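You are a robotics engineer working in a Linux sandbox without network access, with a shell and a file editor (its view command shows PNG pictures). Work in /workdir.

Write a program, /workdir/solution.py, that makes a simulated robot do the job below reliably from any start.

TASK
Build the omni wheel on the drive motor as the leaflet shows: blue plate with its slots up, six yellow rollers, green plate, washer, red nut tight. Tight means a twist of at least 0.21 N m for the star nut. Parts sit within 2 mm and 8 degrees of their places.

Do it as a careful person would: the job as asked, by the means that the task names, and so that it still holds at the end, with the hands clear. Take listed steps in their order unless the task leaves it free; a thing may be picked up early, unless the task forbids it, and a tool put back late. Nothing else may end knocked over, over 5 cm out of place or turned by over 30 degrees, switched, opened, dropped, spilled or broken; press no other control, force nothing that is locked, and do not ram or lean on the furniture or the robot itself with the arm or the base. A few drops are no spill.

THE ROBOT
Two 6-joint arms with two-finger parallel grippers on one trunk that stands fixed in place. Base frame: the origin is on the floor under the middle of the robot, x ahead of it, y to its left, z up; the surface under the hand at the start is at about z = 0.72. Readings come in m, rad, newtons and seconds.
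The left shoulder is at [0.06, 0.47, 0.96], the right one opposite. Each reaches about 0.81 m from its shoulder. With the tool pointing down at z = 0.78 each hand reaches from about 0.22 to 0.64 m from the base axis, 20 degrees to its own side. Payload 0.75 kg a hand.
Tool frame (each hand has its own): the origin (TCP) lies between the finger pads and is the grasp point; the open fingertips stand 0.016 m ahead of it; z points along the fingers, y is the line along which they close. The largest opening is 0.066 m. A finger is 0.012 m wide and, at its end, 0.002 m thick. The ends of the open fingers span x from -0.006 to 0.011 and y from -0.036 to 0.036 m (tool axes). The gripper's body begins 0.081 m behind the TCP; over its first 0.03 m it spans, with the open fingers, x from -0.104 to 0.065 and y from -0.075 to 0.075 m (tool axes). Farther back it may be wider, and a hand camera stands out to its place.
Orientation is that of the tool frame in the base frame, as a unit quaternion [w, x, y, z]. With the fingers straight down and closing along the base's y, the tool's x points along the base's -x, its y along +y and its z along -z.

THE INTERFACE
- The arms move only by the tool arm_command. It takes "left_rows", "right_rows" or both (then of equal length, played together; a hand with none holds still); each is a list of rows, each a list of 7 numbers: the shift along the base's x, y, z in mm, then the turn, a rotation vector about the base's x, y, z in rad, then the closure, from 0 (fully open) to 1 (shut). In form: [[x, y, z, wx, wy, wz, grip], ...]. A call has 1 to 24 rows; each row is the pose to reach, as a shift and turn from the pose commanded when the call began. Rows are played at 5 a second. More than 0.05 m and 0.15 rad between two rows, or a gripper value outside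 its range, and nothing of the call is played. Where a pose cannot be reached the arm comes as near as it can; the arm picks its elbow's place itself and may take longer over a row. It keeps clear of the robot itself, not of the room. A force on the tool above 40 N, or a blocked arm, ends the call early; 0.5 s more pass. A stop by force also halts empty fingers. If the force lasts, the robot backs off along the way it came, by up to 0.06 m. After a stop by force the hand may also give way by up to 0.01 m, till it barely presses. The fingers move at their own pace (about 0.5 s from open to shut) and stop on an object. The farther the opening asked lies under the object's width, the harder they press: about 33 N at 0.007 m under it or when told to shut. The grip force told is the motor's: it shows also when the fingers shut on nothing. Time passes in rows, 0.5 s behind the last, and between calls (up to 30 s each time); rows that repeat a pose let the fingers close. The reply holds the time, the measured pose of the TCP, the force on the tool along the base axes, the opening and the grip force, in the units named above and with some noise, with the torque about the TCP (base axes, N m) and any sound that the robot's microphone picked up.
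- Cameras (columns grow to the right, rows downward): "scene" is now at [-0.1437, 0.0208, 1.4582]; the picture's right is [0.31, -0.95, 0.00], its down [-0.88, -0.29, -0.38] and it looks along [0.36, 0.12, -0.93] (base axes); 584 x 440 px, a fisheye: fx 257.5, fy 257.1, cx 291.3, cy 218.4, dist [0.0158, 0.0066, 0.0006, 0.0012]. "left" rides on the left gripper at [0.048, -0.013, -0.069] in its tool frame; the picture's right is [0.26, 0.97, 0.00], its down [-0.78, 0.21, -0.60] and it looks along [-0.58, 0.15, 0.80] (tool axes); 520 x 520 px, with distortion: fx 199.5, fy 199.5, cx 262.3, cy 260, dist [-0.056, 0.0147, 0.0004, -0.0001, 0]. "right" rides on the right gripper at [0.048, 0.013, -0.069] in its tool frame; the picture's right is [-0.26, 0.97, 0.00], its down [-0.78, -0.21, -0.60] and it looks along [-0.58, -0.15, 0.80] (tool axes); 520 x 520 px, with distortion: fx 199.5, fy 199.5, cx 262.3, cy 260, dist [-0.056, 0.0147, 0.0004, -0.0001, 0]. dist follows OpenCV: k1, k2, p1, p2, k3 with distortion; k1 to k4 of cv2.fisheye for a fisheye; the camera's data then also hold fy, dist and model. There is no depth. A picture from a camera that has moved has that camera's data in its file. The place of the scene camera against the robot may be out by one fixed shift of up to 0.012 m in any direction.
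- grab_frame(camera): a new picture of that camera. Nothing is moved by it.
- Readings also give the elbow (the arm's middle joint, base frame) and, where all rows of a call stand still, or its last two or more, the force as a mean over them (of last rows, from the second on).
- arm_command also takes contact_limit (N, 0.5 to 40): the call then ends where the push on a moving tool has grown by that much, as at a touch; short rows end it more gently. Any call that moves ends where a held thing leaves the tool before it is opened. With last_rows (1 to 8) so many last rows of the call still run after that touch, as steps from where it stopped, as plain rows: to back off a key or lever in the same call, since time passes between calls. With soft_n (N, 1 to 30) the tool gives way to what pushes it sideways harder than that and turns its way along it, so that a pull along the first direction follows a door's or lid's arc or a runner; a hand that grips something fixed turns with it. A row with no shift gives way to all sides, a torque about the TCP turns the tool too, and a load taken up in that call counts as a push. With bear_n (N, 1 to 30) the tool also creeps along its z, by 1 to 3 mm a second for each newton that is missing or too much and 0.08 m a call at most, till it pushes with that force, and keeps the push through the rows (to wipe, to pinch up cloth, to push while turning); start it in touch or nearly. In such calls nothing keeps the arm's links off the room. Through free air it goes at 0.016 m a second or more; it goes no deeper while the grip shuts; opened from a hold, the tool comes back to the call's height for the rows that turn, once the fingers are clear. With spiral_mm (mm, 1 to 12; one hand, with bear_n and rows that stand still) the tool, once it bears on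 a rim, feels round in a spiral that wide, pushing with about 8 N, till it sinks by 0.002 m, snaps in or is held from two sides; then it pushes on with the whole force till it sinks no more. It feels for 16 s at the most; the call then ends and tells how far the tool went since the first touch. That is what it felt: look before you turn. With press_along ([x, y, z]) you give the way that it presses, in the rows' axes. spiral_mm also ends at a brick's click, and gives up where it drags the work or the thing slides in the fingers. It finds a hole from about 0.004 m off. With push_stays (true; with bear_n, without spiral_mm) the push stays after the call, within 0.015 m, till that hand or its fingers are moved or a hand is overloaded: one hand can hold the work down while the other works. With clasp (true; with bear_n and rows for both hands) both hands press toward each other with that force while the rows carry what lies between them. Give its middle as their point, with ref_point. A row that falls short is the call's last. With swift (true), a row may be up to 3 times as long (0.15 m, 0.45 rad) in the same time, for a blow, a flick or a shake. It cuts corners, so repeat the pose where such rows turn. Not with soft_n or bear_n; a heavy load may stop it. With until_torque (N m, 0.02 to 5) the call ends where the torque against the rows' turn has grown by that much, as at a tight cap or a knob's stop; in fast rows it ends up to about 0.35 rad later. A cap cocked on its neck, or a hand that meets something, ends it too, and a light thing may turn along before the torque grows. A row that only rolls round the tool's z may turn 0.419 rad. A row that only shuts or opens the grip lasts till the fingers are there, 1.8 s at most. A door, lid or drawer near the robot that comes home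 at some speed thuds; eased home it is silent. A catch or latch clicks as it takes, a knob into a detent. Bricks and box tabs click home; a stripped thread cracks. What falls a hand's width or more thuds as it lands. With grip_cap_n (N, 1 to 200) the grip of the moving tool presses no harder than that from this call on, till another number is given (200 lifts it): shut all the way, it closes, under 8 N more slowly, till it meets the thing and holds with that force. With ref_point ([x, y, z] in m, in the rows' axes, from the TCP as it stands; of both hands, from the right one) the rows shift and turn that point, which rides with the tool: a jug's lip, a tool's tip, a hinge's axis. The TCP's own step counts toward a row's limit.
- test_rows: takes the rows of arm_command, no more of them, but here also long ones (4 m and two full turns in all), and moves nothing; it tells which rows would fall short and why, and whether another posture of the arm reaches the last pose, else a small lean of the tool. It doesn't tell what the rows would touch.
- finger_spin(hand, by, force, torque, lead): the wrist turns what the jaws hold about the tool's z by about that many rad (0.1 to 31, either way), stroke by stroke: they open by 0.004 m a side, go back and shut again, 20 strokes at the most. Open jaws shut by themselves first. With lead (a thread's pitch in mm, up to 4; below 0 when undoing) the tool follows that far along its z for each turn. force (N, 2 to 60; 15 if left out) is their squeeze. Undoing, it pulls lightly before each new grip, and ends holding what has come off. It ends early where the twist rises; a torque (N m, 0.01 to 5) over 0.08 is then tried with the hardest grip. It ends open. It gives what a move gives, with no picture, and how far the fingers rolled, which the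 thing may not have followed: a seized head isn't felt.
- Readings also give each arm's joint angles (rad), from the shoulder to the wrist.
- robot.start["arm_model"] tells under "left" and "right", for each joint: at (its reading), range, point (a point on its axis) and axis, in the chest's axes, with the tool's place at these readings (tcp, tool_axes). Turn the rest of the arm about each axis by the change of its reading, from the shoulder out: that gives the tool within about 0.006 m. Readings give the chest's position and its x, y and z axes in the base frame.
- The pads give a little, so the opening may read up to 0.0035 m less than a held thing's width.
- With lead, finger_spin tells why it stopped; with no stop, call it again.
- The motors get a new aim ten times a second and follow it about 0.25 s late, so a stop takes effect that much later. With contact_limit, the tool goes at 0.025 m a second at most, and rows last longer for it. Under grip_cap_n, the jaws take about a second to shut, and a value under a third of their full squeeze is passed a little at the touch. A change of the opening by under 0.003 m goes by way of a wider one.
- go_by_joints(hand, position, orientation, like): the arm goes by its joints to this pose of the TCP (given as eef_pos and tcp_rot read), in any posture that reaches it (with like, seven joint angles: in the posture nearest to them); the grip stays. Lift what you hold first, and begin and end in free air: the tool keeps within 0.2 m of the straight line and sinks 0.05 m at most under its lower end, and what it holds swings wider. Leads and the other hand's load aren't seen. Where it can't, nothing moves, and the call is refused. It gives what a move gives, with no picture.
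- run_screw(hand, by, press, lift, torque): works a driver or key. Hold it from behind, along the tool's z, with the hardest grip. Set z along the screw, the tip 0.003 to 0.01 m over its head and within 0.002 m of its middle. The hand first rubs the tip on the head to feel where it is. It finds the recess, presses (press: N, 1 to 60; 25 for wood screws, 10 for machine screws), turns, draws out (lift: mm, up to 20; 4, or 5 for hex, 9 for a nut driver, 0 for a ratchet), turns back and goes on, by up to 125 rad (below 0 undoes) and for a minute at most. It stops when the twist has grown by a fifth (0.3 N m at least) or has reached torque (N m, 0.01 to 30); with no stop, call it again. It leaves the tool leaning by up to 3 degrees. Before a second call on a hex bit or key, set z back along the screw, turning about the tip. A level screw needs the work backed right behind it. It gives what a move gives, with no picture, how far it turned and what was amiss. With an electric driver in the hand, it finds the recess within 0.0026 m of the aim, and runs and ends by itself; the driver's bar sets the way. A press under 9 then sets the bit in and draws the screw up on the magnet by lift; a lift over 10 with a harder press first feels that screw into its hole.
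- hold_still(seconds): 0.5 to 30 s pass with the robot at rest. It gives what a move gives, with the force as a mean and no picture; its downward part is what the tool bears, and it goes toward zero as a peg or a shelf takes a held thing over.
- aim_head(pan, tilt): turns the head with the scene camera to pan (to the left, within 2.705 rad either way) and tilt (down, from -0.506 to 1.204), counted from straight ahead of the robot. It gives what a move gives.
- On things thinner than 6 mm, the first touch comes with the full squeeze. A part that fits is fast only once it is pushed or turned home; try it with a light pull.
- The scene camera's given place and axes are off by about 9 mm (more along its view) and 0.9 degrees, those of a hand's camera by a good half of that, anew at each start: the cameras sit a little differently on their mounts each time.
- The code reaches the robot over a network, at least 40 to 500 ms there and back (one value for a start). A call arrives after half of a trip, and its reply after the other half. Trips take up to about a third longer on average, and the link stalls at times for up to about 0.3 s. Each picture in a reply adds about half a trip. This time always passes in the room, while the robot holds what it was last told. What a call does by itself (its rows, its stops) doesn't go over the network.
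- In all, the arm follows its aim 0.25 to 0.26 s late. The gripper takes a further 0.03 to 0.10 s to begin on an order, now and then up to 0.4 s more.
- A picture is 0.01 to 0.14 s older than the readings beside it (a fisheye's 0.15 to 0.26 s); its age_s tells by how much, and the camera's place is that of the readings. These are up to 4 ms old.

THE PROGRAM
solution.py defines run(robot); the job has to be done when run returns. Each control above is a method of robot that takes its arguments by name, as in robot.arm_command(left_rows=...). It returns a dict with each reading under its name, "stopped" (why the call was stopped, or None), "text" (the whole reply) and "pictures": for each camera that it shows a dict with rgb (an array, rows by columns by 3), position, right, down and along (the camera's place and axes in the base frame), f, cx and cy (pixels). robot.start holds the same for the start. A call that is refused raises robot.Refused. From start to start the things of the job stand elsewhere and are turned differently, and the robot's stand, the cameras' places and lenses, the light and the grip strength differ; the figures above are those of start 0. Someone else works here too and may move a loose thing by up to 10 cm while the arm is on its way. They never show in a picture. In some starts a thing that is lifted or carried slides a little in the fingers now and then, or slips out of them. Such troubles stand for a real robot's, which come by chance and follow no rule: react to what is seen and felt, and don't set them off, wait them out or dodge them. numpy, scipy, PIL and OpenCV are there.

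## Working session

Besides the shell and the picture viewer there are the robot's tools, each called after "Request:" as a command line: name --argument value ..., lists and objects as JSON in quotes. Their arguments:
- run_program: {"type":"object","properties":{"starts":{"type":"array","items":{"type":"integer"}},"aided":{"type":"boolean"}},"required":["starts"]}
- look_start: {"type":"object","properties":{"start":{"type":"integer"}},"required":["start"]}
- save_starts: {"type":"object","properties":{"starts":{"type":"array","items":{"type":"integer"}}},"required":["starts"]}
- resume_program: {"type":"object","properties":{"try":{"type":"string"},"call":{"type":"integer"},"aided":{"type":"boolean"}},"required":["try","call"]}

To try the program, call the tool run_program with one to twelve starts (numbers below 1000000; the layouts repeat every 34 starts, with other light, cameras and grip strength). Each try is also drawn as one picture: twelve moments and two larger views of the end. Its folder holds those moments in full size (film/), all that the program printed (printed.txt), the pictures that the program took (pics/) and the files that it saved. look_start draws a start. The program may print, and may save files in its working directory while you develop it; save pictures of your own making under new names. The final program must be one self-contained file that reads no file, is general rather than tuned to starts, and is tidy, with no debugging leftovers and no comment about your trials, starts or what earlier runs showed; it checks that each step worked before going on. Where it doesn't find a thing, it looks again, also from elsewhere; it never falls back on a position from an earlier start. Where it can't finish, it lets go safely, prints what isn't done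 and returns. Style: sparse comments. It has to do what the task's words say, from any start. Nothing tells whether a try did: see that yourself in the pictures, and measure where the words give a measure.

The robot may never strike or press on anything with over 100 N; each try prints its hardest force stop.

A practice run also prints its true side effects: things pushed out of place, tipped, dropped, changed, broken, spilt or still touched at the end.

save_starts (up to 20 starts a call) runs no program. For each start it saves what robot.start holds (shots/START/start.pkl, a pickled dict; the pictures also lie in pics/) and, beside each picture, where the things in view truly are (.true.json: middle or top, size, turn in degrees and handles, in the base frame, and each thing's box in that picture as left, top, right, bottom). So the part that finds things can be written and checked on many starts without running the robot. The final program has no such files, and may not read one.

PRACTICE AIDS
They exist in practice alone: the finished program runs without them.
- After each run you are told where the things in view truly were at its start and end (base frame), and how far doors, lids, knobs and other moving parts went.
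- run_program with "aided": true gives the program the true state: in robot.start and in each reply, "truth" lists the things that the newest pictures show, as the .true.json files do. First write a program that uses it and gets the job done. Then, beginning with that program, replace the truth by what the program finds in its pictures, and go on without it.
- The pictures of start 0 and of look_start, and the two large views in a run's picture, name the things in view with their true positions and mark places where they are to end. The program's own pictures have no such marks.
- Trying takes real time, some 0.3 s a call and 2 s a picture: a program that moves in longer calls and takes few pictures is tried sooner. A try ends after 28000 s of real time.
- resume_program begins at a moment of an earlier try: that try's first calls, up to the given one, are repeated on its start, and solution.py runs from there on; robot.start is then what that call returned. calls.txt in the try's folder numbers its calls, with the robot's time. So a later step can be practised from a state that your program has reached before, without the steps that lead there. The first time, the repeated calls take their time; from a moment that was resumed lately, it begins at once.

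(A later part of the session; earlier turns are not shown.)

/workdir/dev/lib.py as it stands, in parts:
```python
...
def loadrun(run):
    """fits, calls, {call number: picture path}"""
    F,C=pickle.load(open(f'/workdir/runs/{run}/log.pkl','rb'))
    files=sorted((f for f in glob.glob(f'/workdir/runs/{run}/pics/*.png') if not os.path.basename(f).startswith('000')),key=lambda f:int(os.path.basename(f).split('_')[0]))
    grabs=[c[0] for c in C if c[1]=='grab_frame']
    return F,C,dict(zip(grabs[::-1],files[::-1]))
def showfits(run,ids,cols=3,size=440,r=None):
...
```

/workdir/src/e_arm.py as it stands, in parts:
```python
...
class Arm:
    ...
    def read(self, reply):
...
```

```bash
cd /workdir && cat dev/xl.py dev/lib.py dev/mk.sh dev/log.sh tmp/e.py
```

```text
import pickle,time,io,base64,zlib,traceback,os
np.set_printoptions(precision=4,suppress=True,linewidth=200)
_LOG=[]; _FITS=[]; _CALLS=[]; _REC=[None]
_NAMES={'blue plate':'slotted plate','roller':'wheel roller','green plate':'cover plate','washer':'thick washer','nut':'star nut'}
_MID={'blue plate':-4.0,'roller':0,'green plate':8,'washer':2.5,'nut':12.5}
def mmdeg(g): return np.round(g*[1e3,1e3,1e3,1/DEG,1/DEG,1/DEG],1).tolist()
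def _show(x):
    if isinstance(x,Thing):
        T=x.place(); p=apply(T,[0,0,_MID.get(x.kind.name,0)*MM]); s=f"{x.kind.name}@{np.round(p*1e3,1).tolist()} yaw {heading(T[:3,0])/DEG:.1f} tilt {(np.arcsin(abs(T[2,0])) if x.kind is ROLLER else np.arccos(min(T[2,2],1)))/DEG:.1f}"
        tr=[t for t in (_REC[0].truth or []) if t['name']==_NAMES.get(x.kind.name)]
        if tr:
            t=min(tr,key=lambda t:np.linalg.norm(t['centre']-p)); s+=f" | err {np.round((p-t['centre'])*1e3,1).tolist()} yaw {wrap(heading(T[:3,0])-t['yaw']*DEG,x.kind.period or 1e-9)/DEG:.1f} tilt {t['tilt']}"
        return s
    return str(x)
class _P(pickle.Pickler):
    def persistent_id(s,o):
        if o is _REC[0]: return 'robot'
        return s.names.get(id(o))
class _U(pickle.Unpickler):
    def persistent_load(s,n): return _REC[0] if n=='robot' else _named()[n]
def _named():
    d={k:v for k,v in globals().items() if isinstance(v,(Kind,Shape)) or (isinstance(v,type) and v.__module__==Job.__module__)}
    for k,v in list(d.items()):
        if isinstance(v,Kind): d.update({f'{k}.{i}':g for i,g in enumerate(v.grips)})
    return d
def _flush():
    open('log.txt','w').write('\n'.join(_LOG)+'\n'); pickle.dump((_FITS,_CALLS),open('log.pkl','wb'))
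def L(*a):
    r=_REC[0]
    if a[0]=='fit':
        _,view,thing,fit,d,blur=a; name=thing.kind.name if thing else 'fingers'
        _FITS.append(dict(n=r.pic,cam=view.arm.name,name=name,T=fit.T,share=fit.share,count=fit.count,odd=fit.odd,blur=blur,d=d,opening=view.arm.opening,lens=r.job.gauge.lens[view.arm.name],camera=r.job.gauge.camera(view.arm),
            others=[(t.kind.name,t.place()) for t in r.job.gauge.things if t is not thing]))
        _LOG.append(f"{r.n:4d}      fit#{len(_FITS)-1} {name} pic {r.pic} share {fit.share:.2f} n {fit.count:.0f} odd {fit.odd:.0f} blur {blur:.1f} d {mmdeg(d)}")
    elif a[0]=='slide':
        _,arm,before,pred,step,extra,err=a; f=lambda v,k=1:np.round(v*1e3,k).tolist()
        _LOG.append(f"{r.n:4d} {r.clock:5.0f}   slide {f(step)} extra {f(extra)} err {f(err)} | q-pred {f(arm.q-before-pred)} pred {[int(x) for x in f(pred,0)]}")
    elif a[0]=='follow':
        _,arm,q=a; _LOG.append(f"{r.n:4d} {r.clock:5.0f}   follow {arm.name[0]} err {mmdeg(gap(arm.true.fk(q),arm.tool()))} half {np.round(arm.play[6:]*1e3,1).tolist()} bend {arm.q[2]-arm.chain.crook:.2f}")
    elif a[0]=='checkpoint':
        b=io.BytesIO(); p=_P(b); p.names={id(v):k for k,v in _named().items()}
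        for arm in a[1].arms: arm.reply={k:v for k,v in arm.reply.items() if k not in('pictures','truth')}
        p.dump(a[1:]); open(f'ck{r.n}.pkl','wb').write(b.getvalue()); _LOG.append(f'{r.n:4d} {r.clock:5.0f} checkpoint'); _flush()
    else: _LOG.append(f'{r.n:4d} {r.clock:5.0f} '+' '.join(map(_show,a)))
class Recorder:
    def __init__(s,robot,n=0): s._r=robot; s.start=robot.start; s.Refused=robot.Refused; s.n=n; s.pic=0; s.clock=robot.start.get('clock',0); s.truth=None
    def __getattr__(s,name):
        f=getattr(s._r,name)
        def call(**k):
            s.n+=1; r=f(**k); s.clock=r.get('clock',s.clock)
            if name=='grab_frame':
                s.pic=s.n
                if r.get('truth'): s.truth=r['truth']['things'] if isinstance(r['truth'],dict) else r['truth']
            _CALLS.append((s.n,name,k,{a:b for a,b in r.items() if a!='pictures'}))
            if r.get('stopped'): L('STOPPED',r['stopped'])
            if 'sound' in r and r['sound']: L('SOUND',r['sound'])
            return r
        return call
def run(robot):
    t0=time.time(); r=_REC[0]=Recorder(robot,_RESUME[0] if _RESUME else 0)
    try:
        if _RESUME:
            state=_U(io.BytesIO(zlib.decompress(base64.b64decode(_RESUME[1])))).load(); r.job=state[0]; resume(*state)
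        else:
            r.job=Job(r); main(r.job)
    except Exception:
        L(traceback.format_exc()); print(traceback.format_exc()[-160:])
    _flush(); print('real',round(time.time()-t0),'sim',round(r.clock),'calls',r.n)
def main(job): job.build()
def resume(job,kind,seats):
    job.mount(kind,seats); order=[BLUE,ROLLER,GREEN,WASHER]
    for kind in order[order.index(kind)+1:]: job.mount(kind,job.seats(kind))
import os; os.environ['OPENBLAS_NUM_THREADS']='1'
from scipy.spatial import cKDTree
import glob,pickle,json,os,time,sys
def L(*a): pass
for _f in sorted(glob.glob('/workdir/src/*.py')): exec(compile(open(_f).read(),_f,'exec'))
np.set_printoptions(precision=4,suppress=True,linewidth=200)
def loadview(path):
    d=json.load(open(path[:-4]+'.json')); d['rgb']=cv2.imread(path)[:,:,::-1].copy(); return View(d)
def draw(view,items,r=None,size=520,centre=None,text=''):
    """items: (shape,T,creases,others)"""
    P=[]
    for it in items:
        idx,uv,n=outline(view,it[0],it[1],it[2] if len(it)>2 else ()); P.append(uv)
    A=P[0] if len(P[0]) else np.array([[0,0],[520,520.]])
    c=(A.min(0)+A.max(0))/2 if centre is None else np.array(centre,float); r=r or (A.max(0)-A.min(0)).max()/2*1.15+4
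    s=size/2/r; M=np.array([[s,0,size/2-s*c[0]],[0,s,size/2-s*c[1]]])
    im=cv2.warpAffine(np.clip(view.rgb,0,255).astype(np.uint8)[:,:,::-1].copy(),M,(size,size),flags=cv2.INTER_CUBIC)
    for uv,col in zip(P,[(0,0,255),(255,0,255),(0,255,0),(255,255,0)]*9):
        for q in uv*s+M[:,2]: cv2.circle(im,(int(q[0]*8),int(q[1]*8)),6,col,-1,cv2.LINE_AA,3)
    cv2.putText(im,text,(4,16),0,0.5,(0,255,255),1)
    return im
def sheet(ims,cols,out='/workdir/tmp/a.png'):
    ims=list(ims); H=max(i.shape[0] for i in ims);W=max(i.shape[1] for i in ims)
    ims=[cv2.copyMakeBorder(i,0,H-i.shape[0],0,W-i.shape[1],0) for i in ims]
    while len(ims)%cols: ims.append(ims[0]*0)
    cv2.imwrite(out,np.vstack([np.hstack(ims[i:i+cols]) for i in range(0,len(ims),cols)]))
def orthoim(view,T,z,half,res,img=None):
    g=np.arange(-half,half+1e-9,res); X,Y=np.meshgrid(g,-g)
    uv=view.project(apply(T,np.stack([X,Y,X*0+z],-1)*MM)).astype(np.float32)
    return cv2.remap(view.rgb if img is None else img,uv,None,cv2.INTER_CUBIC)
def truth(t):
    t=t['things'] if isinstance(t,dict) else t
    d={}
    for x in t: d.setdefault(x['name'],[]).append(x)
    return d
def tune(build,par,obs,colour,iters=4,free=None,spans=(4,2,2),verbose=True):
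    """obs: list of [view,T,others]; par: dict. Joint fit of dimensions and poses."""
    names=free or list(par)
    for it in range(iters):
        S=build(**par); Sd=[build(**{**par,n:par[n]+0.25}) for n in names]
        key=lambda D:np.c_[D.points,2e-3*(D.n1+D.n2)]; Sd=[D.points[cKDTree(key(D)).query(key(S))[1]]-S.points for D in Sd]; Sd=[e-S.tangents*(e*S.tangents).sum(1)[:,None] for e in Sd]; Sd=[e*(np.linalg.norm(e,axis=1)<0.6e-3)[:,None] for e in Sd]
        H=np.zeros((len(names),)*2); g=np.zeros(len(names)); sh=[]
        for o in obs:
            v=o[0]; oth=o[2] if len(o)>2 else ()
            f=fit_shape(v,S,o[1],colour,oth,spans=spans); o[1]=T=f.T; sh.append((f.share,f.count))
            idx,uv,n=outline(v,S,T,oth)
            if len(idx)<12: continue
            off,sure=colour_edges(v,colour,uv,n,2.5) if colour else plain_edges(v,uv,n,2.5)
            X=apply(T,S.points[idx]); slope=np.stack([((v.project(X+1e-5*e)-uv)*n).sum(1) for e in np.eye(3)],1)/1e-5
            J=np.c_[slope,np.cross(X-T[:3,3],slope)]; K=[]
            for e in Sd: K.append(((e[idx]@T[:3,:3].T)*slope).sum(1)/0.25)
            K=np.array(K).T; w=sure/(1+(off/0.9)**2)**2*np.minimum(S.lengths[idx]*v.f[0]/X[:,2],4)/4
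            A=J.T@(J*w[:,None])+np.diag([1e2]*3+[1.]*3); B=J.T@(K*w[:,None]); Ai=np.linalg.inv(A)
            H+=K.T@(K*w[:,None])-B.T@Ai@B; g+=K.T@(w*off)-B.T@Ai@(J.T@(w*off))
        d=np.linalg.solve(H+np.eye(len(names))*2,g)
        for n,x in zip(names,d): par[n]+=float(np.clip(1.3*x,-1.5,1.5))
        if verbose: print(np.round(np.mean(sh,0),3),{k:round(x,2) for k,x in par.items()})
    return par
def run8(s):
    sh,_=pickle.load(open(f'/workdir/runs/008_start{s}/log.pkl','rb')); C=pickle.load(open(f'/workdir/tmp/cams{s}.pkl','rb')); T=truth(sh[0]['truth'])
    l=T['wheel leaflet'][0]; S=pose([*l['centre'][:2],0.72],rz((l['yaw']+90)*DEG)); V=[]
    for i,o in enumerate(sh):
        v=View(o['pic']); v.read=v.T; v.T=C.get(i,v.T); v.tag=o['tag']; v.o=o; v.i=i; V.append(v)
    return V,T,S
def grid(im,half,res,step=10):
    im=np.clip(im,0,255).astype(np.uint8)[:,:,::-1].copy(); n=im.shape[0]
    for k in np.arange(-half//step*step,half+1,step):
        p=int(round((k+half)/res)); c=(0,255,255) if k else (0,0,255)
        cv2.line(im,(p,0),(p,6),c); cv2.line(im,(0,p),(6,p),c); cv2.line(im,(p,n-7),(p,n),c); cv2.line(im,(n-7,p),(n,p),c)
    return im
def joints(run,hand):
    """per arm_command: (n, clock, rows of commanded q, reached q)"""
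    F,C=pickle.load(open(f'/workdir/runs/{run}/log.pkl','rb'))
    class R: pass
    r=R(); r.start=pickle.load(open(f"/workdir/shots/{int(run.split('start')[1])%34}/start.pkl",'rb')); a=Arm(r,hand); out=[]; T=None
    for n,name,k,rep in C:
        if name=='go_by_joints' and k['hand']==hand: T=pose(k['position'],Rotation.from_quat(np.roll(k['orientation'],-1)).as_matrix())
        if name=='arm_command' and hand+'_rows' in k and T is not None:
            rows=np.array(k[hand+'_rows']); P=[nudged(T,x[:6]*[1e-3,1e-3,1e-3,1,1,1]) for x in rows]; T=P[-1]; a.read(rep)
            out.append((n,rep['clock'],np.array([a.chain.ik(p) for p in P]),a.q.copy(),rows,rep))
            if rep['stopped']: T=a.chain.fk(a.q)
    return a,out
KINDS={k.name:k for k in (MOTOR,BLUE,GREEN,ROLLER,WASHER,NUT)}
def loadrun(run):
    """fits, calls, {call number: picture path}"""
    F,C=pickle.load(open(f'/workdir/runs/{run}/log.pkl','rb'))
    files=sorted((f for f in glob.glob(f'/workdir/runs/{run}/pics/*.png') if not os.path.basename(f).startswith('000')),key=lambda f:int(os.path.basename(f).split('_')[0]))
    grabs=[c[0] for c in C if c[1]=='grab_frame']
    return F,C,dict(zip(grabs[::-1],files[::-1]))
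def showfits(run,ids,cols=3,size=440,r=None):
    F,C,P=loadrun(run); ims=[]
    for i in ids:
        f=F[i]; v=loadview(P[f['n']] if f['n'] else f"/workdir/runs/{run}/pics/000_{f['cam']}.png")
        fg=fingers(f['opening']); shape=KINDS[f['name']].shape if f['name'] in KINDS else fg
        oth=[(fg,inv(f['lens']))]+[(KINDS[n].shape,inv(f['camera'])@T) for n,T in f['others'] if np.linalg.norm((inv(f['camera'])@T-f['T'])[:3,3])<0.15] if shape is not fg else []
        ims.append(draw(v,[(shape,f['T'],oth)],size=size,r=r,text=f"#{i} {f['name']} {f['share']:.2f}"))
    sheet(ims,cols)
# dev/mk.sh [exp.py|-] [runfolder call]
cd /workdir; cat $(ls src/*.py | grep -v z_run) dev/xl.py > solution.py
if [ -n "$1" ] && [ "$1" != "-" ]; then cat $1 >> solution.py; fi
if [ -n "$2" ]; then python3 -c "
import base64,zlib;print('_RESUME=($3,',base64.b64encode(zlib.compress(open('runs/$2/ck$3.pkl','rb').read())),')')" >> solution.py; else echo "_RESUME=None" >> solution.py; fi
python3 -m py_compile solution.py; date
# dev/log.sh run [grep -v pattern]
grep -v '^ *File\|^  *[a-z~^]' /workdir/runs/$1/log.txt | grep -v "${2:-XXXXX}" | cut -c1-200
def main(job):
    job.begin(); kind=NUT
    job.search(NUT,1)
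    seat=Seat(job.motor,pose((SHAFT_TOP-4*MM)*UP),6,(2,))
    arm,thing,grip,seat=job.choose(job.lying(NUT),[seat]); L('plan',arm.name,thing,NUT.grips.index(grip))
    job.fetch(arm,thing,grip)
    L('checkpoint',job,kind,[seat])
    resume(job,kind,[seat])
def resume(job,kind,seats):
    seat=seats[0]; arm=job.active; thing=arm.held; grip=arm.grip; robot=job.robot
    best=(np.inf,None)
    for twin in NUT.twins:
        A=seat.tool(twin@inv(thing.T)); B=seat.tool(pose(R=rz(-SIXTH))@twin@inv(thing.T))
        e=min(arm.chain.ease(arm.true.ik(shifted(T,0.03*UP))) for T in (A,B)); L('ease',e)
        best=min(best,(-e,twin),key=lambda b:b[0])
    twin=best[1]
    try: job.lower(arm,seat,twin)
    except Trouble as t: L('trouble',t)
    def tr(): 
        r=arm.reply; t=[x for x in (r['truth']['things'] if isinstance(r['truth'],dict) else r['truth']) if x['name']=='star nut']
        return ([(x['centre'],x['yaw'],x['tilt']) for x in t],r[arm.name+'_ft_torque'],r[arm.name+'_wrist_force'],arm.opening,mmdeg(gap(arm.chain.fk(arm.sent),arm.chain.fk(arm.q))))
    job.look_down(arm,seat); L('truth',tr())
    z=thing.place()[2,3]; held=inv(thing.T); c=seat.place()
    def at(a,z): return pose(np.r_[c[:2,3],z],rz(a)@c[:3,:3])@twin@held
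    for k in range(14):
        arm.glide(*[at(-SIXTH*s,z-1.5*MM) for s in np.linspace(0,1,8)[1:]],pace=0.03,free=False); L('turned',tr())
        arm.jaws(grip.width+9*MM); arm.rest(); L('open',tr())
        if arm.held:
            thing.T,thing.holder,arm.held=thing.place(),None,None; job.gauge.tie(thing,job.motor,[1,1,2,30,30,40])
        else: thing.T=nudged(thing.T,np.r_[0,0,0,0,0,-SIXTH]); job.gauge.loosen(thing,[0,0,0,0,0,100])
        arm.glide(*[at(-SIXTH*s,z) for s in np.linspace(1,0,8)[1:]],pace=0.03)
        arm.rest(); ok=job.find_again(job.picture(arm),thing); L('nut',ok,thing,tr()); z=thing.T[2,3]
        arm.jaws(0)
```

View /workdir/start0/pics/000_scene.png

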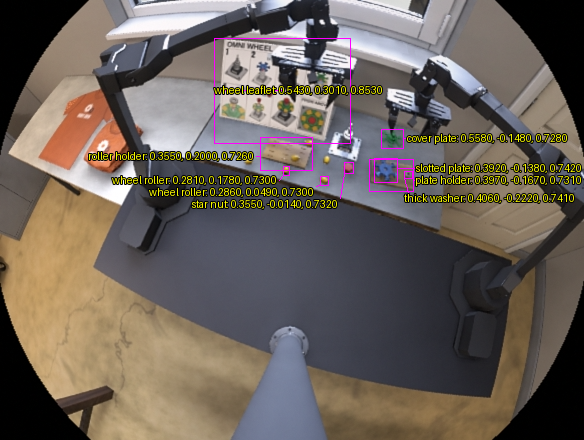

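```bash
cd /workdir && sh dev/mk.sh
```

```text
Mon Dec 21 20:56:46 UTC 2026
```

Request:
run_program --starts '[0,6,22,29]' --aided true

```text
start 0: the program ran to its end; ended at 413 s after 243 calls; force stops 0; side effects: none; picture: runs/016_start0/film.png
truly, at the start (base frame, m): slotted plate middle [0.392, -0.138, 0.742], turned -71.0 degrees; wheel roller middle [0.278, 0.31, 0.73], turned -59.0 degrees; wheel roller middle [0.281, 0.178, 0.73], turned 8.0 degrees; wheel roller middle [0.286, 0.049, 0.73], turned -111.0 degrees; wheel roller middle [0.364, 0.063, 0.73], turned -4.0 degrees; wheel roller middle [0.332, 0.163, 0.739], turned 120.0 degrees; wheel roller middle [0.417, 0.138, 0.73], turned 88.0 degrees; cover plate middle [0.558, -0.148, 0.728], turned 31.0 degrees; thick washer middle [0.406, -0.222, 0.741], turned -81.0 degrees; star nut middle [0.355, -0.014, 0.732], turned 143.0 degrees; plate holder middle [0.397, -0.167, 0.731], turned -81.0 degrees; roller holder middle [0.355, 0.2, 0.726], turned -90.0 degrees; wheel leaflet middle [0.543, 0.301, 0.853], turned -90.0 degrees
truly, at the end (base frame, m): slotted plate middle [0.45, 0.015, 0.805], turned 28.0 degrees; wheel roller middle [0.278, 0.31, 0.73], turned -59.0 degrees; wheel roller middle [0.451, 0.049, 0.807], turned 178.0 degrees; wheel roller middle [0.479, -0.003, 0.807], turned 58.0 degrees; wheel roller middle [0.421, 0.033, 0.807], turned 59.0 degrees; wheel roller middle [0.332, 0.163, 0.739], turned 120.0 degrees; cover plate middle [0.558, -0.148, 0.728], turned 31.0 degrees; thick washer middle [0.406, -0.222, 0.741], turned -80.0 degrees; star nut middle [0.355, -0.014, 0.732], turned 143.0 degrees; roller holder middle [0.355,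 0.2, 0.726], turned -90.0 degrees; plate holder middle [0.396, -0.168, 0.731], turned -80.0 degrees; wheel leaflet middle [0.543, 0.301, 0.853], turned -90.0 degrees
^^^^^^^^
  File "solution.py", line 1550, in mount
    raise Trouble(f"the {kind.name} is not in its place")
<run_path>.Trouble: the roller is not in its place

real 610 sim 413 calls 243

start 6: the program ran to its end; ended at 1884 s after 822 calls; force stops 0; side effects: none; picture: runs/016_start6/film.png
truly, at the start (base frame, m): slotted plate middle [0.41, -0.066, 0.742], turned -71.0 degrees; wheel roller middle [0.32, 0.396, 0.73], turned 41.0 degrees; wheel roller middle [0.382, 0.136, 0.73], turned 63.0 degrees; wheel roller middle [0.269, 0.316, 0.73], turned -85.0 degrees; wheel roller middle [0.332, 0.094, 0.73], turned -177.0 degrees; wheel roller middle [0.352, 0.051, 0.73], turned 164.0 degrees; wheel roller middle [0.282, 0.23, 0.73], turned -113.0 degrees; cover plate middle [0.543, -0.146, 0.728], turned -3.0 degrees; thick washer middle [0.424, -0.15, 0.741], turned -81.0 degrees; star nut middle [0.367, -0.254, 0.732], turned -50.0 degrees; wheel leaflet middle [0.531, 0.358, 0.853], turned -92.0 degrees; plate holder middle [0.415, -0.095, 0.731], turned -81.0 degrees; roller holder middle [0.355, 0.25, 0.726], turned -90.0 degrees
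truly, at the end (base frame, m): slotted plate middle [0.45, 0.065, 0.805], turned -28.0 degrees; wheel roller middle [0.48, 0.05, 0.807], turned 62.0 degrees; wheel roller middle [0.269, 0.316, 0.73], turned -85.0 degrees; wheel roller middle [0.449, 0.1, 0.807], turned 3.0 degrees; wheel roller middle [0.282, 0.23, 0.73], turned -113.0 degrees; cover plate middle [0.543, -0.146, 0.728], turned -3.0 degrees; thick washer middle [0.423, -0.149, 0.741], turned -80.0 degrees; star nut middle [0.367, -0.254, 0.732], turned -50.0 degrees; plate holder middle [0.414, -0.095, 0.731], turned -80.0 degrees; roller holder middle [0.355, 0.25, 0.726], turned -90.0 degrees; wheel leaflet middle [0.542, 0.34, 0.853], turned -89.0 degrees
^^^^^^^^
  File "solution.py", line 1550, in mount
    raise Trouble(f"the {kind.name} is not in its place")
<run_path>.Trouble: the roller is not in its place

real 3080 sim 1884 calls 822

start 22: the program ran to its end; ended at 3972 s after 1584 calls; force stops 0; side effects: none; picture: runs/016_start22/film.png
truly, at the start (base frame, m): slotted plate middle [0.378, -0.104, 0.742], turned -74.0 degrees; wheel roller middle [0.304, 0.411, 0.73], turned -128.0 degrees; wheel roller middle [0.342, 0.095, 0.73], turned -69.0 degrees; wheel roller middle [0.403, 0.141, 0.73], turned 48.0 degrees; wheel roller middle [0.28, 0.066, 0.73], turned 102.0 degrees; wheel roller middle [0.29, 0.246, 0.73], turned 143.0 degrees; wheel roller middle [0.421, 0.193, 0.73], turned 93.0 degrees; cover plate middle [0.527, -0.063, 0.728], turned -58.0 degrees; thick washer middle [0.386, -0.189, 0.741], turned -84.0 degrees; star nut middle [0.357, 0.019, 0.732], turned 0.0 degrees; plate holder middle [0.381, -0.134, 0.731], turned -84.0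 degrees; roller holder middle [0.355, 0.25, 0.726], turned -90.0 degrees; wheel leaflet middle [0.546, 0.353, 0.853], turned -91.0 degrees
truly, at the end (base frame, m): slotted plate middle [0.45, 0.065, 0.805], turned -150.0 degrees; wheel roller middle [0.29, 0.246, 0.73], turned 143.0 degrees; cover plate middle [0.527, -0.063, 0.728], turned -58.0 degrees; thick washer middle [0.386, -0.188, 0.741], turned -84.0 degrees; star nut middle [0.286, -0.024, 0.732], turned 4.0 degrees; wheel leaflet middle [0.546, 0.353, 0.853], turned -91.0 degrees; roller holder middle [0.355, 0.25, 0.726], turned -90.0 degrees; plate holder middle [0.381, -0.134, 0.731], turned -84.0 degrees
^^^^^^^^
  File "solution.py", line 1550, in mount
    raise Trouble(f"the {kind.name} is not in its place")
<run_path>.Trouble: the roller is not in its place

real 6776 sim 3972 calls 1584

start 29: the program ran to its end; ended at 403 s after 250 calls; force stops 0; side effects: ow roller3 is still touched; picture: runs/016_start29/film.png
truly, at the start (base frame, m): slotted plate middle [0.395, -0.204, 0.742], turned -76.0 degrees; wheel roller middle [0.36, -0.002, 0.73], turned 56.0 degrees; wheel roller middle [0.351, -0.055, 0.73], turned 116.0 degrees; wheel roller middle [0.34, 0.281, 0.73], turned 8.0 degrees; wheel roller middle [0.378, -0.104, 0.731], turned -74.0 degrees; wheel roller middle [0.325, -0.115, 0.73], turned -155.0 degrees; wheel roller middle [0.411, 0.222, 0.731], turned 42.0 degrees; cover plate middle [0.551, -0.227, 0.728], turned -93.0 degrees; thick washer middle [0.401, -0.289, 0.741], turned -86.0 degrees; star nut middle [0.348, -0.421, 0.732], turned -164.0 degrees; roller holder middle [0.362, 0.121, 0.726], turned -89.0 degrees; wheel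 leaflet middle [0.541, 0.205, 0.853], turned -89.0 degrees; plate holder middle [0.397, -0.234, 0.731], turned -86.0 degrees
truly, at the end (base frame, m): slotted plate middle [0.45, -0.085, 0.805], turned -150.0 degrees; wheel roller middle [0.36, -0.002, 0.73], turned 56.0 degrees; wheel roller middle [0.351, -0.055, 0.73], turned 116.0 degrees; wheel roller middle [0.421, -0.068, 0.845], turned -120.0 degrees; wheel roller middle [0.378, -0.104, 0.731], turned -74.0 degrees; wheel roller middle [0.325, -0.115, 0.73], turned -155.0 degrees; cover plate middle [0.551, -0.227, 0.728], turned -93.0 degrees; star nut middle [0.348, -0.421, 0.732], turned -164.0 degrees; plate holder middle [0.395, -0.236, 0.731], turned -85.0 degrees; roller holder middle [0.362, 0.121, 0.726], turned -89.0 degrees; wheel leaflet middle [0.541, 0.205, 0.853], turned -89.0 degrees
8, in mount
    self.relay(arm, seats)
    ~~~~~~~~~~^^^^^^^^^^^^
  File "solution.py", line 1553, in relay
    raise RuntimeError("relay")
RuntimeError: relay

real 578 sim 403 calls 250
```

```bash
cd /workdir; sh dev/log.sh 016_start0 "fit#\|follow\|slide\|checkpoint" | cut -c1-170 | head -130
```

```text
   6     9 leads {'blue plate': [[0.417, -0.142, 0.728]], 'roller': [[0.349, 0.168, 0.735], [0.376, 0.064, 0.735], [0.292, 0.181, 0.735], [0.429, 0.141, 0.735], [0.29, 0.
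  23    53 spotted blue plate@[392.3, -143.4, 742.0] yaw 47.2 tilt 0.5 | err [0.3, -5.4, 0.0] yaw -1.8 tilt 0
  23    53 spotted green plate@[554.7, -155.1, 728.2] yaw 29.4 tilt 1.0 | err [-3.3, -7.1, 0.2] yaw -1.6 tilt 0
  23    53 spotted nut@[353.7, -15.3, 730.3] yaw 20.4 tilt 0.1 | err [-1.3, -1.3, -1.7] yaw -2.6 tilt 0
  23    53 rings [(1.53, array([ 0.4  , -0.225,  0.742])), (1.24, array([ 0.403, -0.228,  0.732])), (1.12, array([ 0.552, -0.152,  0.732])), (1.09, array([ 0.562, -0.151,
  23    53 spotted washer@[399.2, -223.4, 746.2] yaw 2.0 tilt 1.0 | err [-6.8, -1.4, 5.2] yaw 0.0 tilt 0
  23    53 choose [[2.5]]
  23    53 plan right blue plate@[388.3, -141.0, 741.7] yaw 48.1 tilt 0.4 | err [-3.7, -3.0, -0.3] yaw -0.9 tilt 0 3 0
  26    62 seen blue plate@[388.3, -140.8, 741.9] yaw 48.4 tilt 0.6 | err [-3.7, -2.8, -0.1] yaw -0.6 tilt 0
  29    66 seen blue plate@[388.4, -141.1, 742.0] yaw 48.6 tilt 0.4 | err [-3.6, -3.1, -0.0] yaw -0.4 tilt 0
  29    66 gate [0.8, -0.2, -0.1, 0.1, -0.1, -0.0]
  36    75 seen blue plate@[388.5, -141.0, 741.9] yaw 48.5 tilt 0.4 | err [-3.5, -3.0, -0.1] yaw -0.5 tilt 0
  36    75 gate [0.1, 1.0, 1.2, 0.2, -0.0, -0.0]
  40    80 landed [-0.5, 0.6, 0.4, 0.7, -0.3, 0.1]
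  41    82 closed 0.0445 33.3
  43    84 held [0.4, -0.3, -0.6, -1.1, 0.1, 0.2] blue plate@[388.3, -141.3, 777.7] yaw 48.1 tilt 0.3 | err [-3.7, -3.3, -0.3] yaw -0.9 tilt 0
  45    90 held [0.5, -0.4, -0.8, -1.3, -0.2, 0.2] blue plate@[448.8, 11.6, 860.9] yaw 148.8 tilt 0.4 | err [-2.2, -3.4, -0.1] yaw -1.2 tilt 0
  48    94 held [0.6, -0.3, -0.8, -1.2, -0.3, 0.2] blue plate@[448.3, 11.1, 838.0] yaw 149.2 tilt 0.2 | err [-1.7, -2.9, 0.0] yaw -0.8 tilt 0
  48    94 gate [0.2, 0.4, 0.8, -0.2, 0.1, -0.3]
  50    97 landed [0.1, -0.3, 0.2, -0.2, 0.2, -0.3]
  60   110 sits [-0.4, 0.5, 0.5, -0.2, -0.5, -0.0] blue plate@[447.9, 11.7, 804.4] yaw 148.9 tilt 0.5 | err [-2.1, -3.3, -0.6] yaw -1.1 tilt 0
  63   120 spotted roller@[278.5, 177.1, 723.5] yaw 6.8 tilt 2.1 | err [-2.5, -0.9, -6.5] yaw -1.2 tilt 0
  63   120 spotted roller@[364.1, 52.8, 718.8] yaw -2.1 tilt 1.5 | err [0.1, -10.2, -11.2] yaw 1.9 tilt 0
  65   126 spotted roller@[283.4, 46.8, 725.2] yaw 68.2 tilt 0.4 | err [-2.6, -2.2, -4.8] yaw -0.8 tilt 0
  67   133 choose [[1.8, 5.0, 2.6, 2.4, 5.6, 1.9], [2.5, 5.8, 3.3, 3.1, 6.4, 2.6], [1.9, 3.3, 2.6, 2.4, 4.1, 2.0]]
  67   133 plan left roller@[279.9, 176.8, 723.9] yaw 7.3 tilt 2.2 | err [-1.1, -1.2, -6.1] yaw -0.7 tilt 0 0 3
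  70   140 seen roller@[279.7, 176.7, 725.8] yaw 7.2 tilt 2.1 | err [-1.3, -1.3, -4.2] yaw -0.8 tilt 0
  73   143 seen roller@[279.6, 176.7, 726.9] yaw 7.2 tilt 2.7 | err [-1.4, -1.3, -3.1] yaw -0.8 tilt 0
  73   143 gate [-0.3, -0.4, 1.0, 1.4, -0.5, 0.3]
  76   147 landed [0.3, 0.3, -0.1, 0.9, -0.7, 0.5]
  77   148 closed 0.026 33.2
  78   150 trouble the grip on the roller failed
  80   153 choose [[1.8, 4.9, 2.5, 2.3, 5.5, 1.9], [2.5, 5.6, 3.2, 3.1, 6.2, 2.6], [1.9, 3.3, 2.6, 2.4, 4.1, 2.0]]
  80   153 plan left roller@[283.4, 46.8, 725.4] yaw 68.3 tilt 0.3 | err [-2.6, -2.2, -4.6] yaw -0.7 tilt 0 0 3
  82   160 seen roller@[283.3, 47.6, 726.0] yaw 68.2 tilt 0.1 | err [-2.7, -1.4, -4.0] yaw -0.8 tilt 0
  85   164 seen roller@[283.0, 47.7, 726.4] yaw 68.2 tilt 0.8 | err [-3.0, -1.3, -3.6] yaw -0.8 tilt 0
  85   164 gate [-0.5, 0.5, 0.5, -0.5, 0.0, 0.3]
  92   172 seen roller@[283.2, 47.7, 726.6] yaw 68.2 tilt 0.0 | err [-2.8, -1.3, -4.4] yaw -0.8 tilt 1
  92   172 gate [3.2, -5.6, 4.4, -0.2, -0.5, -0.3]
  95   177 seen roller@[281.3, 48.8, 726.4] yaw 68.3 tilt 1.1 | err [-2.7, -1.2, -3.6] yaw -0.7 tilt 11
  95   177 gate [1.6, 1.1, 1.3, -2.0, 0.6, 0.3]
  98   181 seen roller@[281.2, 48.8, 726.5] yaw 67.9 tilt 1.3 | err [-2.8, -1.2, -3.5] yaw -1.1 tilt 11
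  98   181 gate [1.5, -1.0, 1.0, -1.4, -1.1, -0.2]
 100   183 landed [-0.4, -0.5, -4.0, -1.4, -1.1, -0.4]
 101   184 closed 0.0209 33.4
 103   186 held [-1.1, -0.1, 4.2, -0.8, 1.8, -0.2] roller@[286.1, 49.5, 769.1] yaw 68.6 tilt 1.4 | err [-3.9, -1.5, -3.9] yaw -0.4 tilt 11
 106   195 held [-1.1, 0.0, 4.2, -0.1, 2.0, -0.1] roller@[485.8, -4.1, 846.6] yaw -121.5 tilt 0.5 | err [-4.2, -6.1, 0.6] yaw 0.5 tilt 17
 109   199 held [1.2, 1.3, 6.0, 2.1, -0.9, -5.0] roller@[476.1, -5.8, 824.8] yaw -117.0 tilt 4.0 | err [-3.9, -4.8, -2.2] yaw 3.0 tilt 18
 109   199 gate [-0.2, -1.1, 3.3, 6.0, 0.5, -3.7]
 112   204 held [0.2, 2.1, 7.1, 3.6, 0.5, -5.4] roller@[477.2, -6.1, 826.3] yaw -120.7 tilt 0.0 | err [-2.8, -5.1, -2.7] yaw 3.3 tilt 15
 112   204 gate [-1.3, -0.6, 1.4, 0.2, -1.5, 0.0]
 114   207 landed [0.1, -0.2, 1.0, -0.2, -1.9, -0.1]
 122   216 sits [-1.9, 1.8, -2.9, 0.4, 2.5, 1.8] roller@[473.2, -5.4, 804.1] yaw -120.0 tilt 0.0 | err [-5.8, -3.4, -2.9] yaw 1.0 tilt 15
 122   216 trouble the roller doesn't sit right
 123   218 choose [[1.8, 3.7, 3.1, 3.1, 5.5, 1.9], [2.5, 4.5, 3.8, 3.9, 6.3, 2.6], [1000.0, 1000.0, 1000.0, 1000.0, 1000.0, 1000.0]]
 123   218 plan left roller@[362.3, 57.6, 727.0] yaw -1.2 tilt 2.2 | err [-1.7, -5.4, -3.0] yaw 2.8 tilt 0 0 5
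 126   227 seen roller@[362.6, 57.1, 725.7] yaw -3.9 tilt 0.7 | err [-1.4, -5.9, -4.3] yaw 0.1 tilt 0
 129   235 seen roller@[362.1, 58.9, 727.7] yaw -3.2 tilt 0.3 | err [-1.9, -4.1, -2.3] yaw 0.8 tilt 0
 132   244 seen roller@[362.2, 58.5, 727.8] yaw -3.2 tilt 0.7 | err [-1.8, -4.5, -2.2] yaw 0.8 tilt 0
 135   248 seen roller@[362.2, 58.0, 727.9] yaw -3.7 tilt 1.1 | err [-1.8, -5.0, -2.1] yaw 0.3 tilt 0
 135   248 gate [-0.5, -4.2, 1.3, 0.3, -0.5, 0.3]
 138   252 seen roller@[362.2, 58.1, 728.0] yaw -4.3 tilt 1.0 | err [-1.8, -4.9, -2.0] yaw -0.3 tilt 0
 138   252 gate [0.7, -1.1, 0.5, 0.2, -0.3, -0.1]
 140   255 landed [0.2, -0.6, 0.4, -0.3, -0.8, -0.1]
 141   256 closed 0.0261 32.6
 142   257 trouble the grip on the roller failed
 144   260 choose [[1.8, 3.8, 3.0, 3.1, 5.5, 1.9], [2.3, 4.3, 3.6, 3.6, 6.0, 2.4], [1000.0, 1000.0, 1000.0, 1000.0, 1000.0, 1000.0]]
 144   260 plan left roller@[280.8, 176.6, 727.1] yaw 7.2 tilt 2.5 | err [-3.2, -0.4, -3.9] yaw -1.8 tilt 8 0 5
 146   265 seen roller@[281.7, 176.1, 727.1] yaw 7.6 tilt 2.4 | err [-2.3, -0.9, -3.9] yaw -1.4 tilt 8
 148   267 seen roller@[281.7, 176.2, 726.8] yaw 8.1 tilt 2.7 | err [-2.3, -0.8, -4.2] yaw -0.9 tilt 8
 151   271 seen roller@[281.9, 175.9, 727.4] yaw 8.4 tilt 2.9 | err [-2.1, -1.1, -3.6] yaw -0.6 tilt 8
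 151   271 gate [1.8, -1.5, 1.4, -0.5, -0.3, -0.0]
 153   274 landed [-0.4, -0.1, 0.1, -0.7, -0.5, 0.5]
 154   275 closed 0.021 33.0
 156   277 held [1.1, 0.2, -0.4, 1.0, -1.0, -0.6] roller@[284.3, 172.3, 768.5] yaw 8.5 tilt 1.3 | err [-3.7, -0.7, -2.5] yaw -0.5 tilt 13
 159   286 held [1.4, 0.1, -0.5, 0.6, -1.7, -0.7] roller@[452.1, 42.8, 839.2] yaw 179.4 tilt 0.6 | err [-6.9, -4.2, 0.2] yaw -0.6 tilt 18
 162   290 held [1.7, -0.1, -0.7, 0.7, -2.3, -0.7] roller@[444.7, 45.7, 824.1] yaw 177.3 tilt 0.3 | err [-5.3, -4.3, 0.1] yaw -0.7 tilt 18
 162   290 gate [1.5, -1.3, 4.1, -1.5, -1.6, 0.6]
 165   294 held [1.9, -0.1, -0.8, 0.7, -2.6, -0.7] roller@[445.9, 46.2, 825.6] yaw 177.7 tilt 0.8 | err [-5.1, -4.8, 0.6] yaw -1.3 tilt 18
 165   294 gate [0.6, -1.8, 2.7, -1.1, -1.1, 0.1]
 172   303 held [2.0, -0.1, -0.9, 0.6, -2.9, -0.7] roller@[446.4, 45.9, 826.8] yaw 178.0 tilt 1.3 | err [-4.6, -4.1, 0.8] yaw -1.0 tilt 19
 172   303 gate [0.4, -1.4, 1.4, -0.6, -0.5, -0.1]
 174   305 landed [-0.6, -0.0, 0.5, -0.7, -0.6, -0.3]
 181   313 sits [0.1, 0.2, -1.3, 0.7, 0.6, 0.1] roller@[446.0, 44.6, 806.4] yaw 177.8 tilt 1.3 | err [-5.0, -4.4, -0.6] yaw -0.2 tilt 15
 181   313 choose [[2.6, 4.3, 3.5, 4.0, 6.1], [1000.0, 1000.0, 1000.0, 1000.0, 1000.0]]
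 181   313 plan left roller@[361.7, 58.7, 727.8] yaw -4.4 tilt 1.0 | err [-3.3, 2.7, -2.2] yaw -0.4 tilt 34 0 0
 184   320 seen roller@[361.9, 56.2, 727.3] yaw -4.8 tilt 0.3 | err [-3.1, 0.2, -2.7] yaw -0.8 tilt 34
 186   322 seen roller@[361.6, 56.0, 726.8] yaw -4.4 tilt 0.2 | err [-3.4, 0.0, -3.2] yaw -0.4 tilt 34
 189   326 seen roller@[361.6, 55.9, 726.8] yaw -4.3 tilt 0.2 | err [-3.4, -0.1, -3.2] yaw -0.3 tilt 34
 189   326 gate [-2.2, -0.7, -0.5, -0.2, 0.5, -0.8]
 191   328 landed [-0.3, -0.1, -0.4, -0.3, 0.4, -0.9]
 192   330 closed 0.0208 33.1
 194   332 held [1.0, -0.4, 0.3, -1.8, 1.0, 0.7] roller@[362.8, 53.0, 761.3] yaw -4.9 tilt 1.7 | err [-3.2, -1.0, -2.7] yaw 0.1 tilt 35
 198   345 held [1.1, -0.6, 0.0, -2.1, 1.3, 0.4] roller@[416.2, 19.8, 845.8] yaw 55.6 tilt 0.8 | err [-4.8, -3.2, -1.2] yaw -0.4 tilt 32
 201   349 held [1.1, -0.6, -0.1, -2.5, 1.2, 0.0] roller@[416.2, 24.8, 826.4] yaw 57.3 tilt 1.1 | err [-4.8, -3.2, -0.6] yaw 0.3 tilt 32
 201   349 gate [0.8, 4.2, 1.0, 0.5, 0.2, 0.4]
 204   353 held [1.0, -0.7, -0.0, -2.7, 1.5, -0.0] roller@[417.4, 28.7, 825.9] yaw 57.5 tilt 1.2 | err [-5.6, -3.3, -1.1] yaw -0.5 tilt 33
 204   353 gate [-0.7, 0.3, 1.6, 0.5, 0.4, 0.1]
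 211   362 held [0.9, -0.8, -0.0, -2.7, 1.7, 0.0] roller@[417.7, 27.7, 828.7] yaw 57.3 tilt 1.3 | err [-5.3, -3.3, -0.3] yaw -0.7 tilt 33
 211   362 gate [-0.9, 1.3, -1.2, 0.0, 0.4, 0.9]
 213   365 landed [0.5, 0.7, 0.1, -0.0, 0.3, 0.2]
 219   372 sits [-0.2, -0.2, -1.5, -0.3, -0.3, 0.1] roller@[416.5, 29.5, 805.6] yaw 57.6 tilt 1.3 | err [-4.5, -3.5, -1.4] yaw -1.4 tilt 45
 219   372 choose [[1000.0, 1000.0, 1000.0, 1000.0]]
 219   372 trouble the roller is out of reach
 220   374 choose [[1000.0, 1000.0, 1000.0, 1000.0]]
 220   374 trouble the roller is out of reach
 221   376 choose [[1000.0, 1000.0, 1000.0, 1000.0]]
 221   376 trouble the roller is out of reach
 222   378 choose [[1000.0, 1000.0, 1000.0, 1000.0]]
 222   378 trouble the roller is out of reach
 223   380 choose [[1000.0, 1000.0, 1000.0, 1000.0]]
 223   380 trouble the roller is out of reach
 224   381 choose [[1000.0, 1000.0, 1000.0, 1000.0]]
 224   381 trouble the roller is out of reach
 225   383 choose [[1000.0, 1000.0, 1000.0, 1000.0]]
 225   383 trouble the roller is out of reach
 226   385 choose [[1000.0, 1000.0, 1000.0, 1000.0]]
 226   385 trouble the roller is out of reach
 227   386 choose [[1000.0, 1000.0, 1000.0, 1000.0]]
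 227   386 trouble the roller is out of reach
 228   388 choose [[1000.0, 1000.0, 1000.0, 1000.0]]
 228   388 trouble the roller is out of reach
 229   390 choose [[1000.0, 1000.0, 1000.0, 1000.0]]
 229   390 trouble the roller is out of reach
 230   392 choose [[1000.0, 1000.0, 1000.0, 1000.0]]
 230   392 trouble the roller is out of reach
 231   393 choose [[1000.0, 1000.0, 1000.0, 1000.0]]
 231   393 trouble the roller is out of reach
 232   395 choose [[1000.0, 1000.0, 1000.0, 1000.0]]
 232   395 trouble the roller is out of reach
```

```bash
cd /workdir && for s in 6 22 29; do echo == $s; sh dev/log.sh 016_start$s "fit#\|follow\|slide\|checkpoint" | grep "closed\|trouble\|sits\|plan\|STOP\|SOUND" | cut -c1-150 | head -48; done
```

```text
== 6
  21    49 plan left blue plate@[404.0, -69.3, 739.5] yaw 49.3 tilt 0.5 | err [-6.0, -3.3, -2.5] yaw 0.3 tilt 0 5 0
  37    82 closed 0.0444 33.5
  62   115 sits [-0.5, 0.1, 1.0, -0.3, 0.6, -0.2] blue plate@[444.6, 61.5, 803.5] yaw 90.0 tilt 0.6 | err [-5.4, -3.5, -1.5] yaw 0.0 tilt 0
  68   131 plan left roller@[325.8, 91.1, 728.2] yaw 1.1 tilt 2.1 | err [-6.2, -2.9, -1.8] yaw -1.9 tilt 0 0 2
  79   150 closed 0.0205 32.5
  94   172 sits [-0.6, -0.5, -1.3, 0.1, -0.3, 0.4] roller@[415.3, 45.2, 805.0] yaw -60.4 tilt 0.0 | err [-4.7, -2.8, -2.0] yaw 0.6 tilt 15
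  94   172 plan left roller@[349.0, 43.0, 724.5] yaw -12.4 tilt 1.5 | err [-3.0, -8.0, -5.5] yaw 3.6 tilt 0 0 0
 113   205 closed 0.0208 32.9
 141   245 sits [0.1, -0.1, -0.5, -0.4, -0.9, -0.4] roller@[444.8, 96.0, 805.2] yaw -179.7 tilt 0.5 | err [-5.2, -3.0, -1.8] yaw -0.7 tilt 15
 141   245 plan left roller@[314.2, 393.4, 729.9] yaw 40.2 tilt 1.2 | err [-5.8, -2.6, -0.1] yaw -0.8 tilt 0 0 0
 150   259 closed 0.0207 33.3
 175   291 sits [0.2, -0.0, 0.1, -0.8, 0.4, -1.3] roller@[415.6, 78.7, 806.0] yaw 58.7 tilt 0.4 | err [-5.4, -3.3, -1.0] yaw -1.3 tilt 15
 229   420 trouble no roller is to be seen
 258   485 plan left roller@[375.2, 133.7, 729.5] yaw 11.2 tilt 1.9 | err [-6.8, -2.3, -0.5] yaw -51.8 tilt 0 0 1
 270   507 closed 0.0209 32.8
 295   542 sits [0.3, 0.4, -0.7, 0.3, 0.1, -0.5] roller@[475.4, 45.4, 803.8] yaw 60.3 tilt 0.2 | err [-3.6, -3.6, -3.2] yaw -0.7 tilt 10
 349   678 trouble no roller is to be seen
 404   813 trouble no roller is to be seen
 449   924 plan left roller@[262.8, 311.0, 738.9] yaw 9.8 tilt 7.1 | err [-6.2, -5.0, 8.9] yaw -85.2 tilt 124 0 0
 452   931 trouble the roller is no longer where it was
 510  1067 trouble no roller is to be seen
 565  1199 trouble no roller is to be seen
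 608  1308 plan right roller@[411.9, -57.3, 733.2] yaw 0.2 tilt 1.5 | err [-10.1, -104.3, -73.8] yaw 57.2 tilt 15 0 0
 612  1322 trouble the roller is no longer where it was
 670  1477 trouble no roller is to be seen
 725  1625 trouble no roller is to be seen
 780  1770 trouble no roller is to be seen
 807  1843 trouble the roller is out of reach
 808  1849 trouble the roller is out of reach
 809  1852 trouble the roller is out of reach
 810  1854 trouble the roller is out of reach
 811  1856 trouble the roller is out of reach
 812  1859 trouble the roller is out of reach
 813  1861 trouble the roller is out of reach
 814  1864 trouble the roller is out of reach
 815  1866 trouble the roller is out of reach
 816  1868 trouble the roller is out of reach
 817  1871 trouble the roller is out of reach
 818  1874 trouble the roller is out of reach
 819  1876 trouble the roller is out of reach
 820  1878 trouble the roller is out of reach
 821  1881 trouble the roller is out of reach
== 22
  21    50 plan right blue plate@[375.0, -107.8, 738.8] yaw 44.8 tilt 1.2 | err [-3.0, -3.8, -3.2] yaw -1.2 tilt 0 5 0
  30    66 closed 0.0445 33.0
  50    94 sits [-0.0, 0.4, 0.5, -0.3, 0.5, -0.0] blue plate@[446.9, 61.3, 803.4] yaw -30.5 tilt 0.5 | err [-3.1, -3.7, -1.6] yaw -0.5 tilt 0
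  63   133 plan left roller@[406.7, 137.9, 724.7] yaw 46.1 tilt 2.7 | err [3.7, -3.1, -5.3] yaw -1.9 tilt 0 0 2
  81   162 closed 0.0207 32.9
 104   193 sits [-0.2, 0.2, -0.4, -1.1, 0.2, -0.9] roller@[448.7, 96.0, 804.9] yaw -1.6 tilt 0.2 | err [-1.3, -3.0, -2.1] yaw -1.6 tilt 15
 104   193 plan left roller@[308.2, 411.8, 728.2] yaw 49.9 tilt 2.6 | err [4.2, 0.8, -1.8] yaw -2.1 tilt 0 0 2
 113   208 closed 0.0212 32.9
 131   232 sits [-0.2, 0.7, 0.1, -0.5, -1.8, -0.0] roller@[418.5, 79.7, 805.3] yaw 59.4 tilt 0.8 | err [-2.5, -2.3, -1.7] yaw -0.6 tilt 15
 185   364 trouble no roller is to be seen
 223   460 plan left roller@[343.7, 81.8, 733.3] yaw -0.6 tilt 0.6 | err [1.7, -13.2, 3.3] yaw 68.4 tilt 0 0 0
 227   475 trouble the roller is no longer where it was
 285   623 trouble no roller is to be seen
 340   764 trouble no roller is to be seen
 378   860 plan left roller@[344.2, 80.4, 734.4] yaw -0.7 tilt 0.9 | err [2.2, -14.6, 4.4] yaw 68.3 tilt 0 0 0
 382   875 trouble the roller is no longer where it was
 440  1022 trouble no roller is to be seen
 495  1157 trouble no roller is to be seen
 550  1300 trouble no roller is to be seen
 605  1440 trouble no roller is to be seen
 660  1579 trouble no roller is to be seen
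 715  1718 trouble no roller is to be seen
 770  1860 trouble no roller is to be seen
 823  1991 trouble no roller is to be seen
 878  2133 trouble no roller is to be seen
 933  2275 trouble no roller is to be seen
 988  2415 trouble no roller is to be seen
1043  2561 trouble no roller is to be seen
1081  2660 plan left roller@[346.3, 82.1, 733.3] yaw -3.5 tilt 0.5 | err [4.3, -12.9, 3.3] yaw 65.5 tilt 0 0 0
1085  2675 trouble the roller is no longer where it was
1143  2826 trouble no roller is to be seen
1198  2965 trouble no roller is to be seen
1253  3109 trouble no roller is to be seen
1308  3253 trouble no roller is to be seen
1363  3398 trouble no roller is to be seen
1418  3540 trouble no roller is to be seen
1473  3681 trouble no roller is to be seen
1528  3826 trouble no roller is to be seen
1583  3970 trouble no roller is to be seen
== 29
  21    51 plan right blue plate@[391.8, -206.1, 740.4] yaw 43.9 tilt 0.2 | err [-3.2, -2.1, -1.6] yaw -0.1 tilt 0 2 0
  52    98 closed 0.0447 32.8
  73   126 sits [0.1, 0.1, 0.2, -0.6, -0.1, -0.7] blue plate@[447.1, -87.2, 802.7] yaw -30.8 tilt 0.6 | err [-2.9, -2.2, -2.3] yaw -0.8 tilt 0
  84   154 plan left roller@[339.2, 281.5, 724.8] yaw 6.8 tilt 2.3 | err [-0.8, 0.5, -5.2] yaw -1.2 tilt 0 0 2
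  93   170 closed 0.0264 33.6
  94   171 trouble the grip on the roller failed
  96   174 plan left roller@[413.7, 219.1, 720.3] yaw 40.0 tilt 1.6 | err [2.7, -2.9, -10.7] yaw -2.0 tilt 73 0 2
 115   199 closed 0.0263 32.8
 116   200 trouble the grip on the roller failed
 118   203 plan left roller@[411.1, 220.5, 726.9] yaw 41.8 tilt 1.2 | err [0.1, -2.5, -4.1] yaw -0.2 tilt 79 0 2
 132   223 closed 0.0208 32.9
 151   252 sits [0.1, -0.4, -1.2, 0.3, 1.7, 0.8] roller@[448.7, -54.0, 803.0] yaw 178.5 tilt 1.5 | err [-3.3, -2.0, -4.0] yaw 0.5 tilt 75
 151   252 plan left roller@[339.5, 280.2, 726.9] yaw 8.1 tilt 1.2 | err [1.5, -2.8, -3.1] yaw -0.9 tilt 11 0 2
 162   272 closed 0.0264 33.0
 163   274 trouble the grip on the roller failed
 165   277 plan left roller@[338.9, 281.2, 726.9] yaw 9.0 tilt 0.8 | err [0.9, -1.8, -3.1] yaw -0.0 tilt 11 0 2
 168   282 trouble the roller is no longer where it was
 173   290 plan left roller@[343.2, 285.1, 724.5] yaw 7.8 tilt 8.1 | err [3.2, -1.9, -6.5] yaw -1.2 tilt 20 0 2
 194   318 closed 0.0261 33.0
 195   319 trouble the grip on the roller failed
 197   322 plan left roller@[339.4, 282.0, 728.3] yaw 10.8 tilt 0.0 | err [1.4, -3.0, -2.7] yaw -0.2 tilt 4 0 2
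 212   342 closed 0.0207 32.3
 228   365 sits [-0.6, -0.3, -2.2, -0.3, -0.3, 0.3] roller@[418.4, -70.0, 802.3] yaw -122.0 tilt 0.3 | err [-2.6, -3.0, -4.7] yaw -0.0 tilt 15
 228   365 trouble the roller doesn't sit right
 229   367 plan left roller@[418.4, -70.0, 802.3] yaw -122.0 tilt 0.3 | err [-2.6, -3.0, -4.7] yaw -0.0 tilt 15 1 0
 248   401 closed 0.0195 33.2
```

```bash
cd /workdir && cat > tmp/v.py <<'E'
exec(open('dev/lib.py').read())
F,C,P=loadrun('016_start0')
ids=[i for i,f in enumerate(F) if f['name']=='roller' and f['n'] in (73,103,106,109,112,122,151,156,172,181,211,219)]
print([(i,F[i]['n'],round(F[i]['share'],2)) for i in ids])
showfits('016_start0',ids[:12],4,400,r=90)
E
python3 tmp/v.py
```

```text
[(39, 73, np.float64(0.92)), (46, 103, np.float64(0.95)), (47, 106, np.float64(0.64)), (50, 109, np.float64(0.52)), (51, 109, np.float64(0.62)), (54, 112, np.float64(0.62)), (58, 122, np.float64(0.75)), (66, 151, np.float64(0.82)), (67, 156, np.float64(0.99)), (77, 172, np.float64(0.96)), (81, 181, np.float64(0.99)), (95, 211, np.float64(0.92)), (99, 219, np.float64(1.0))]
```

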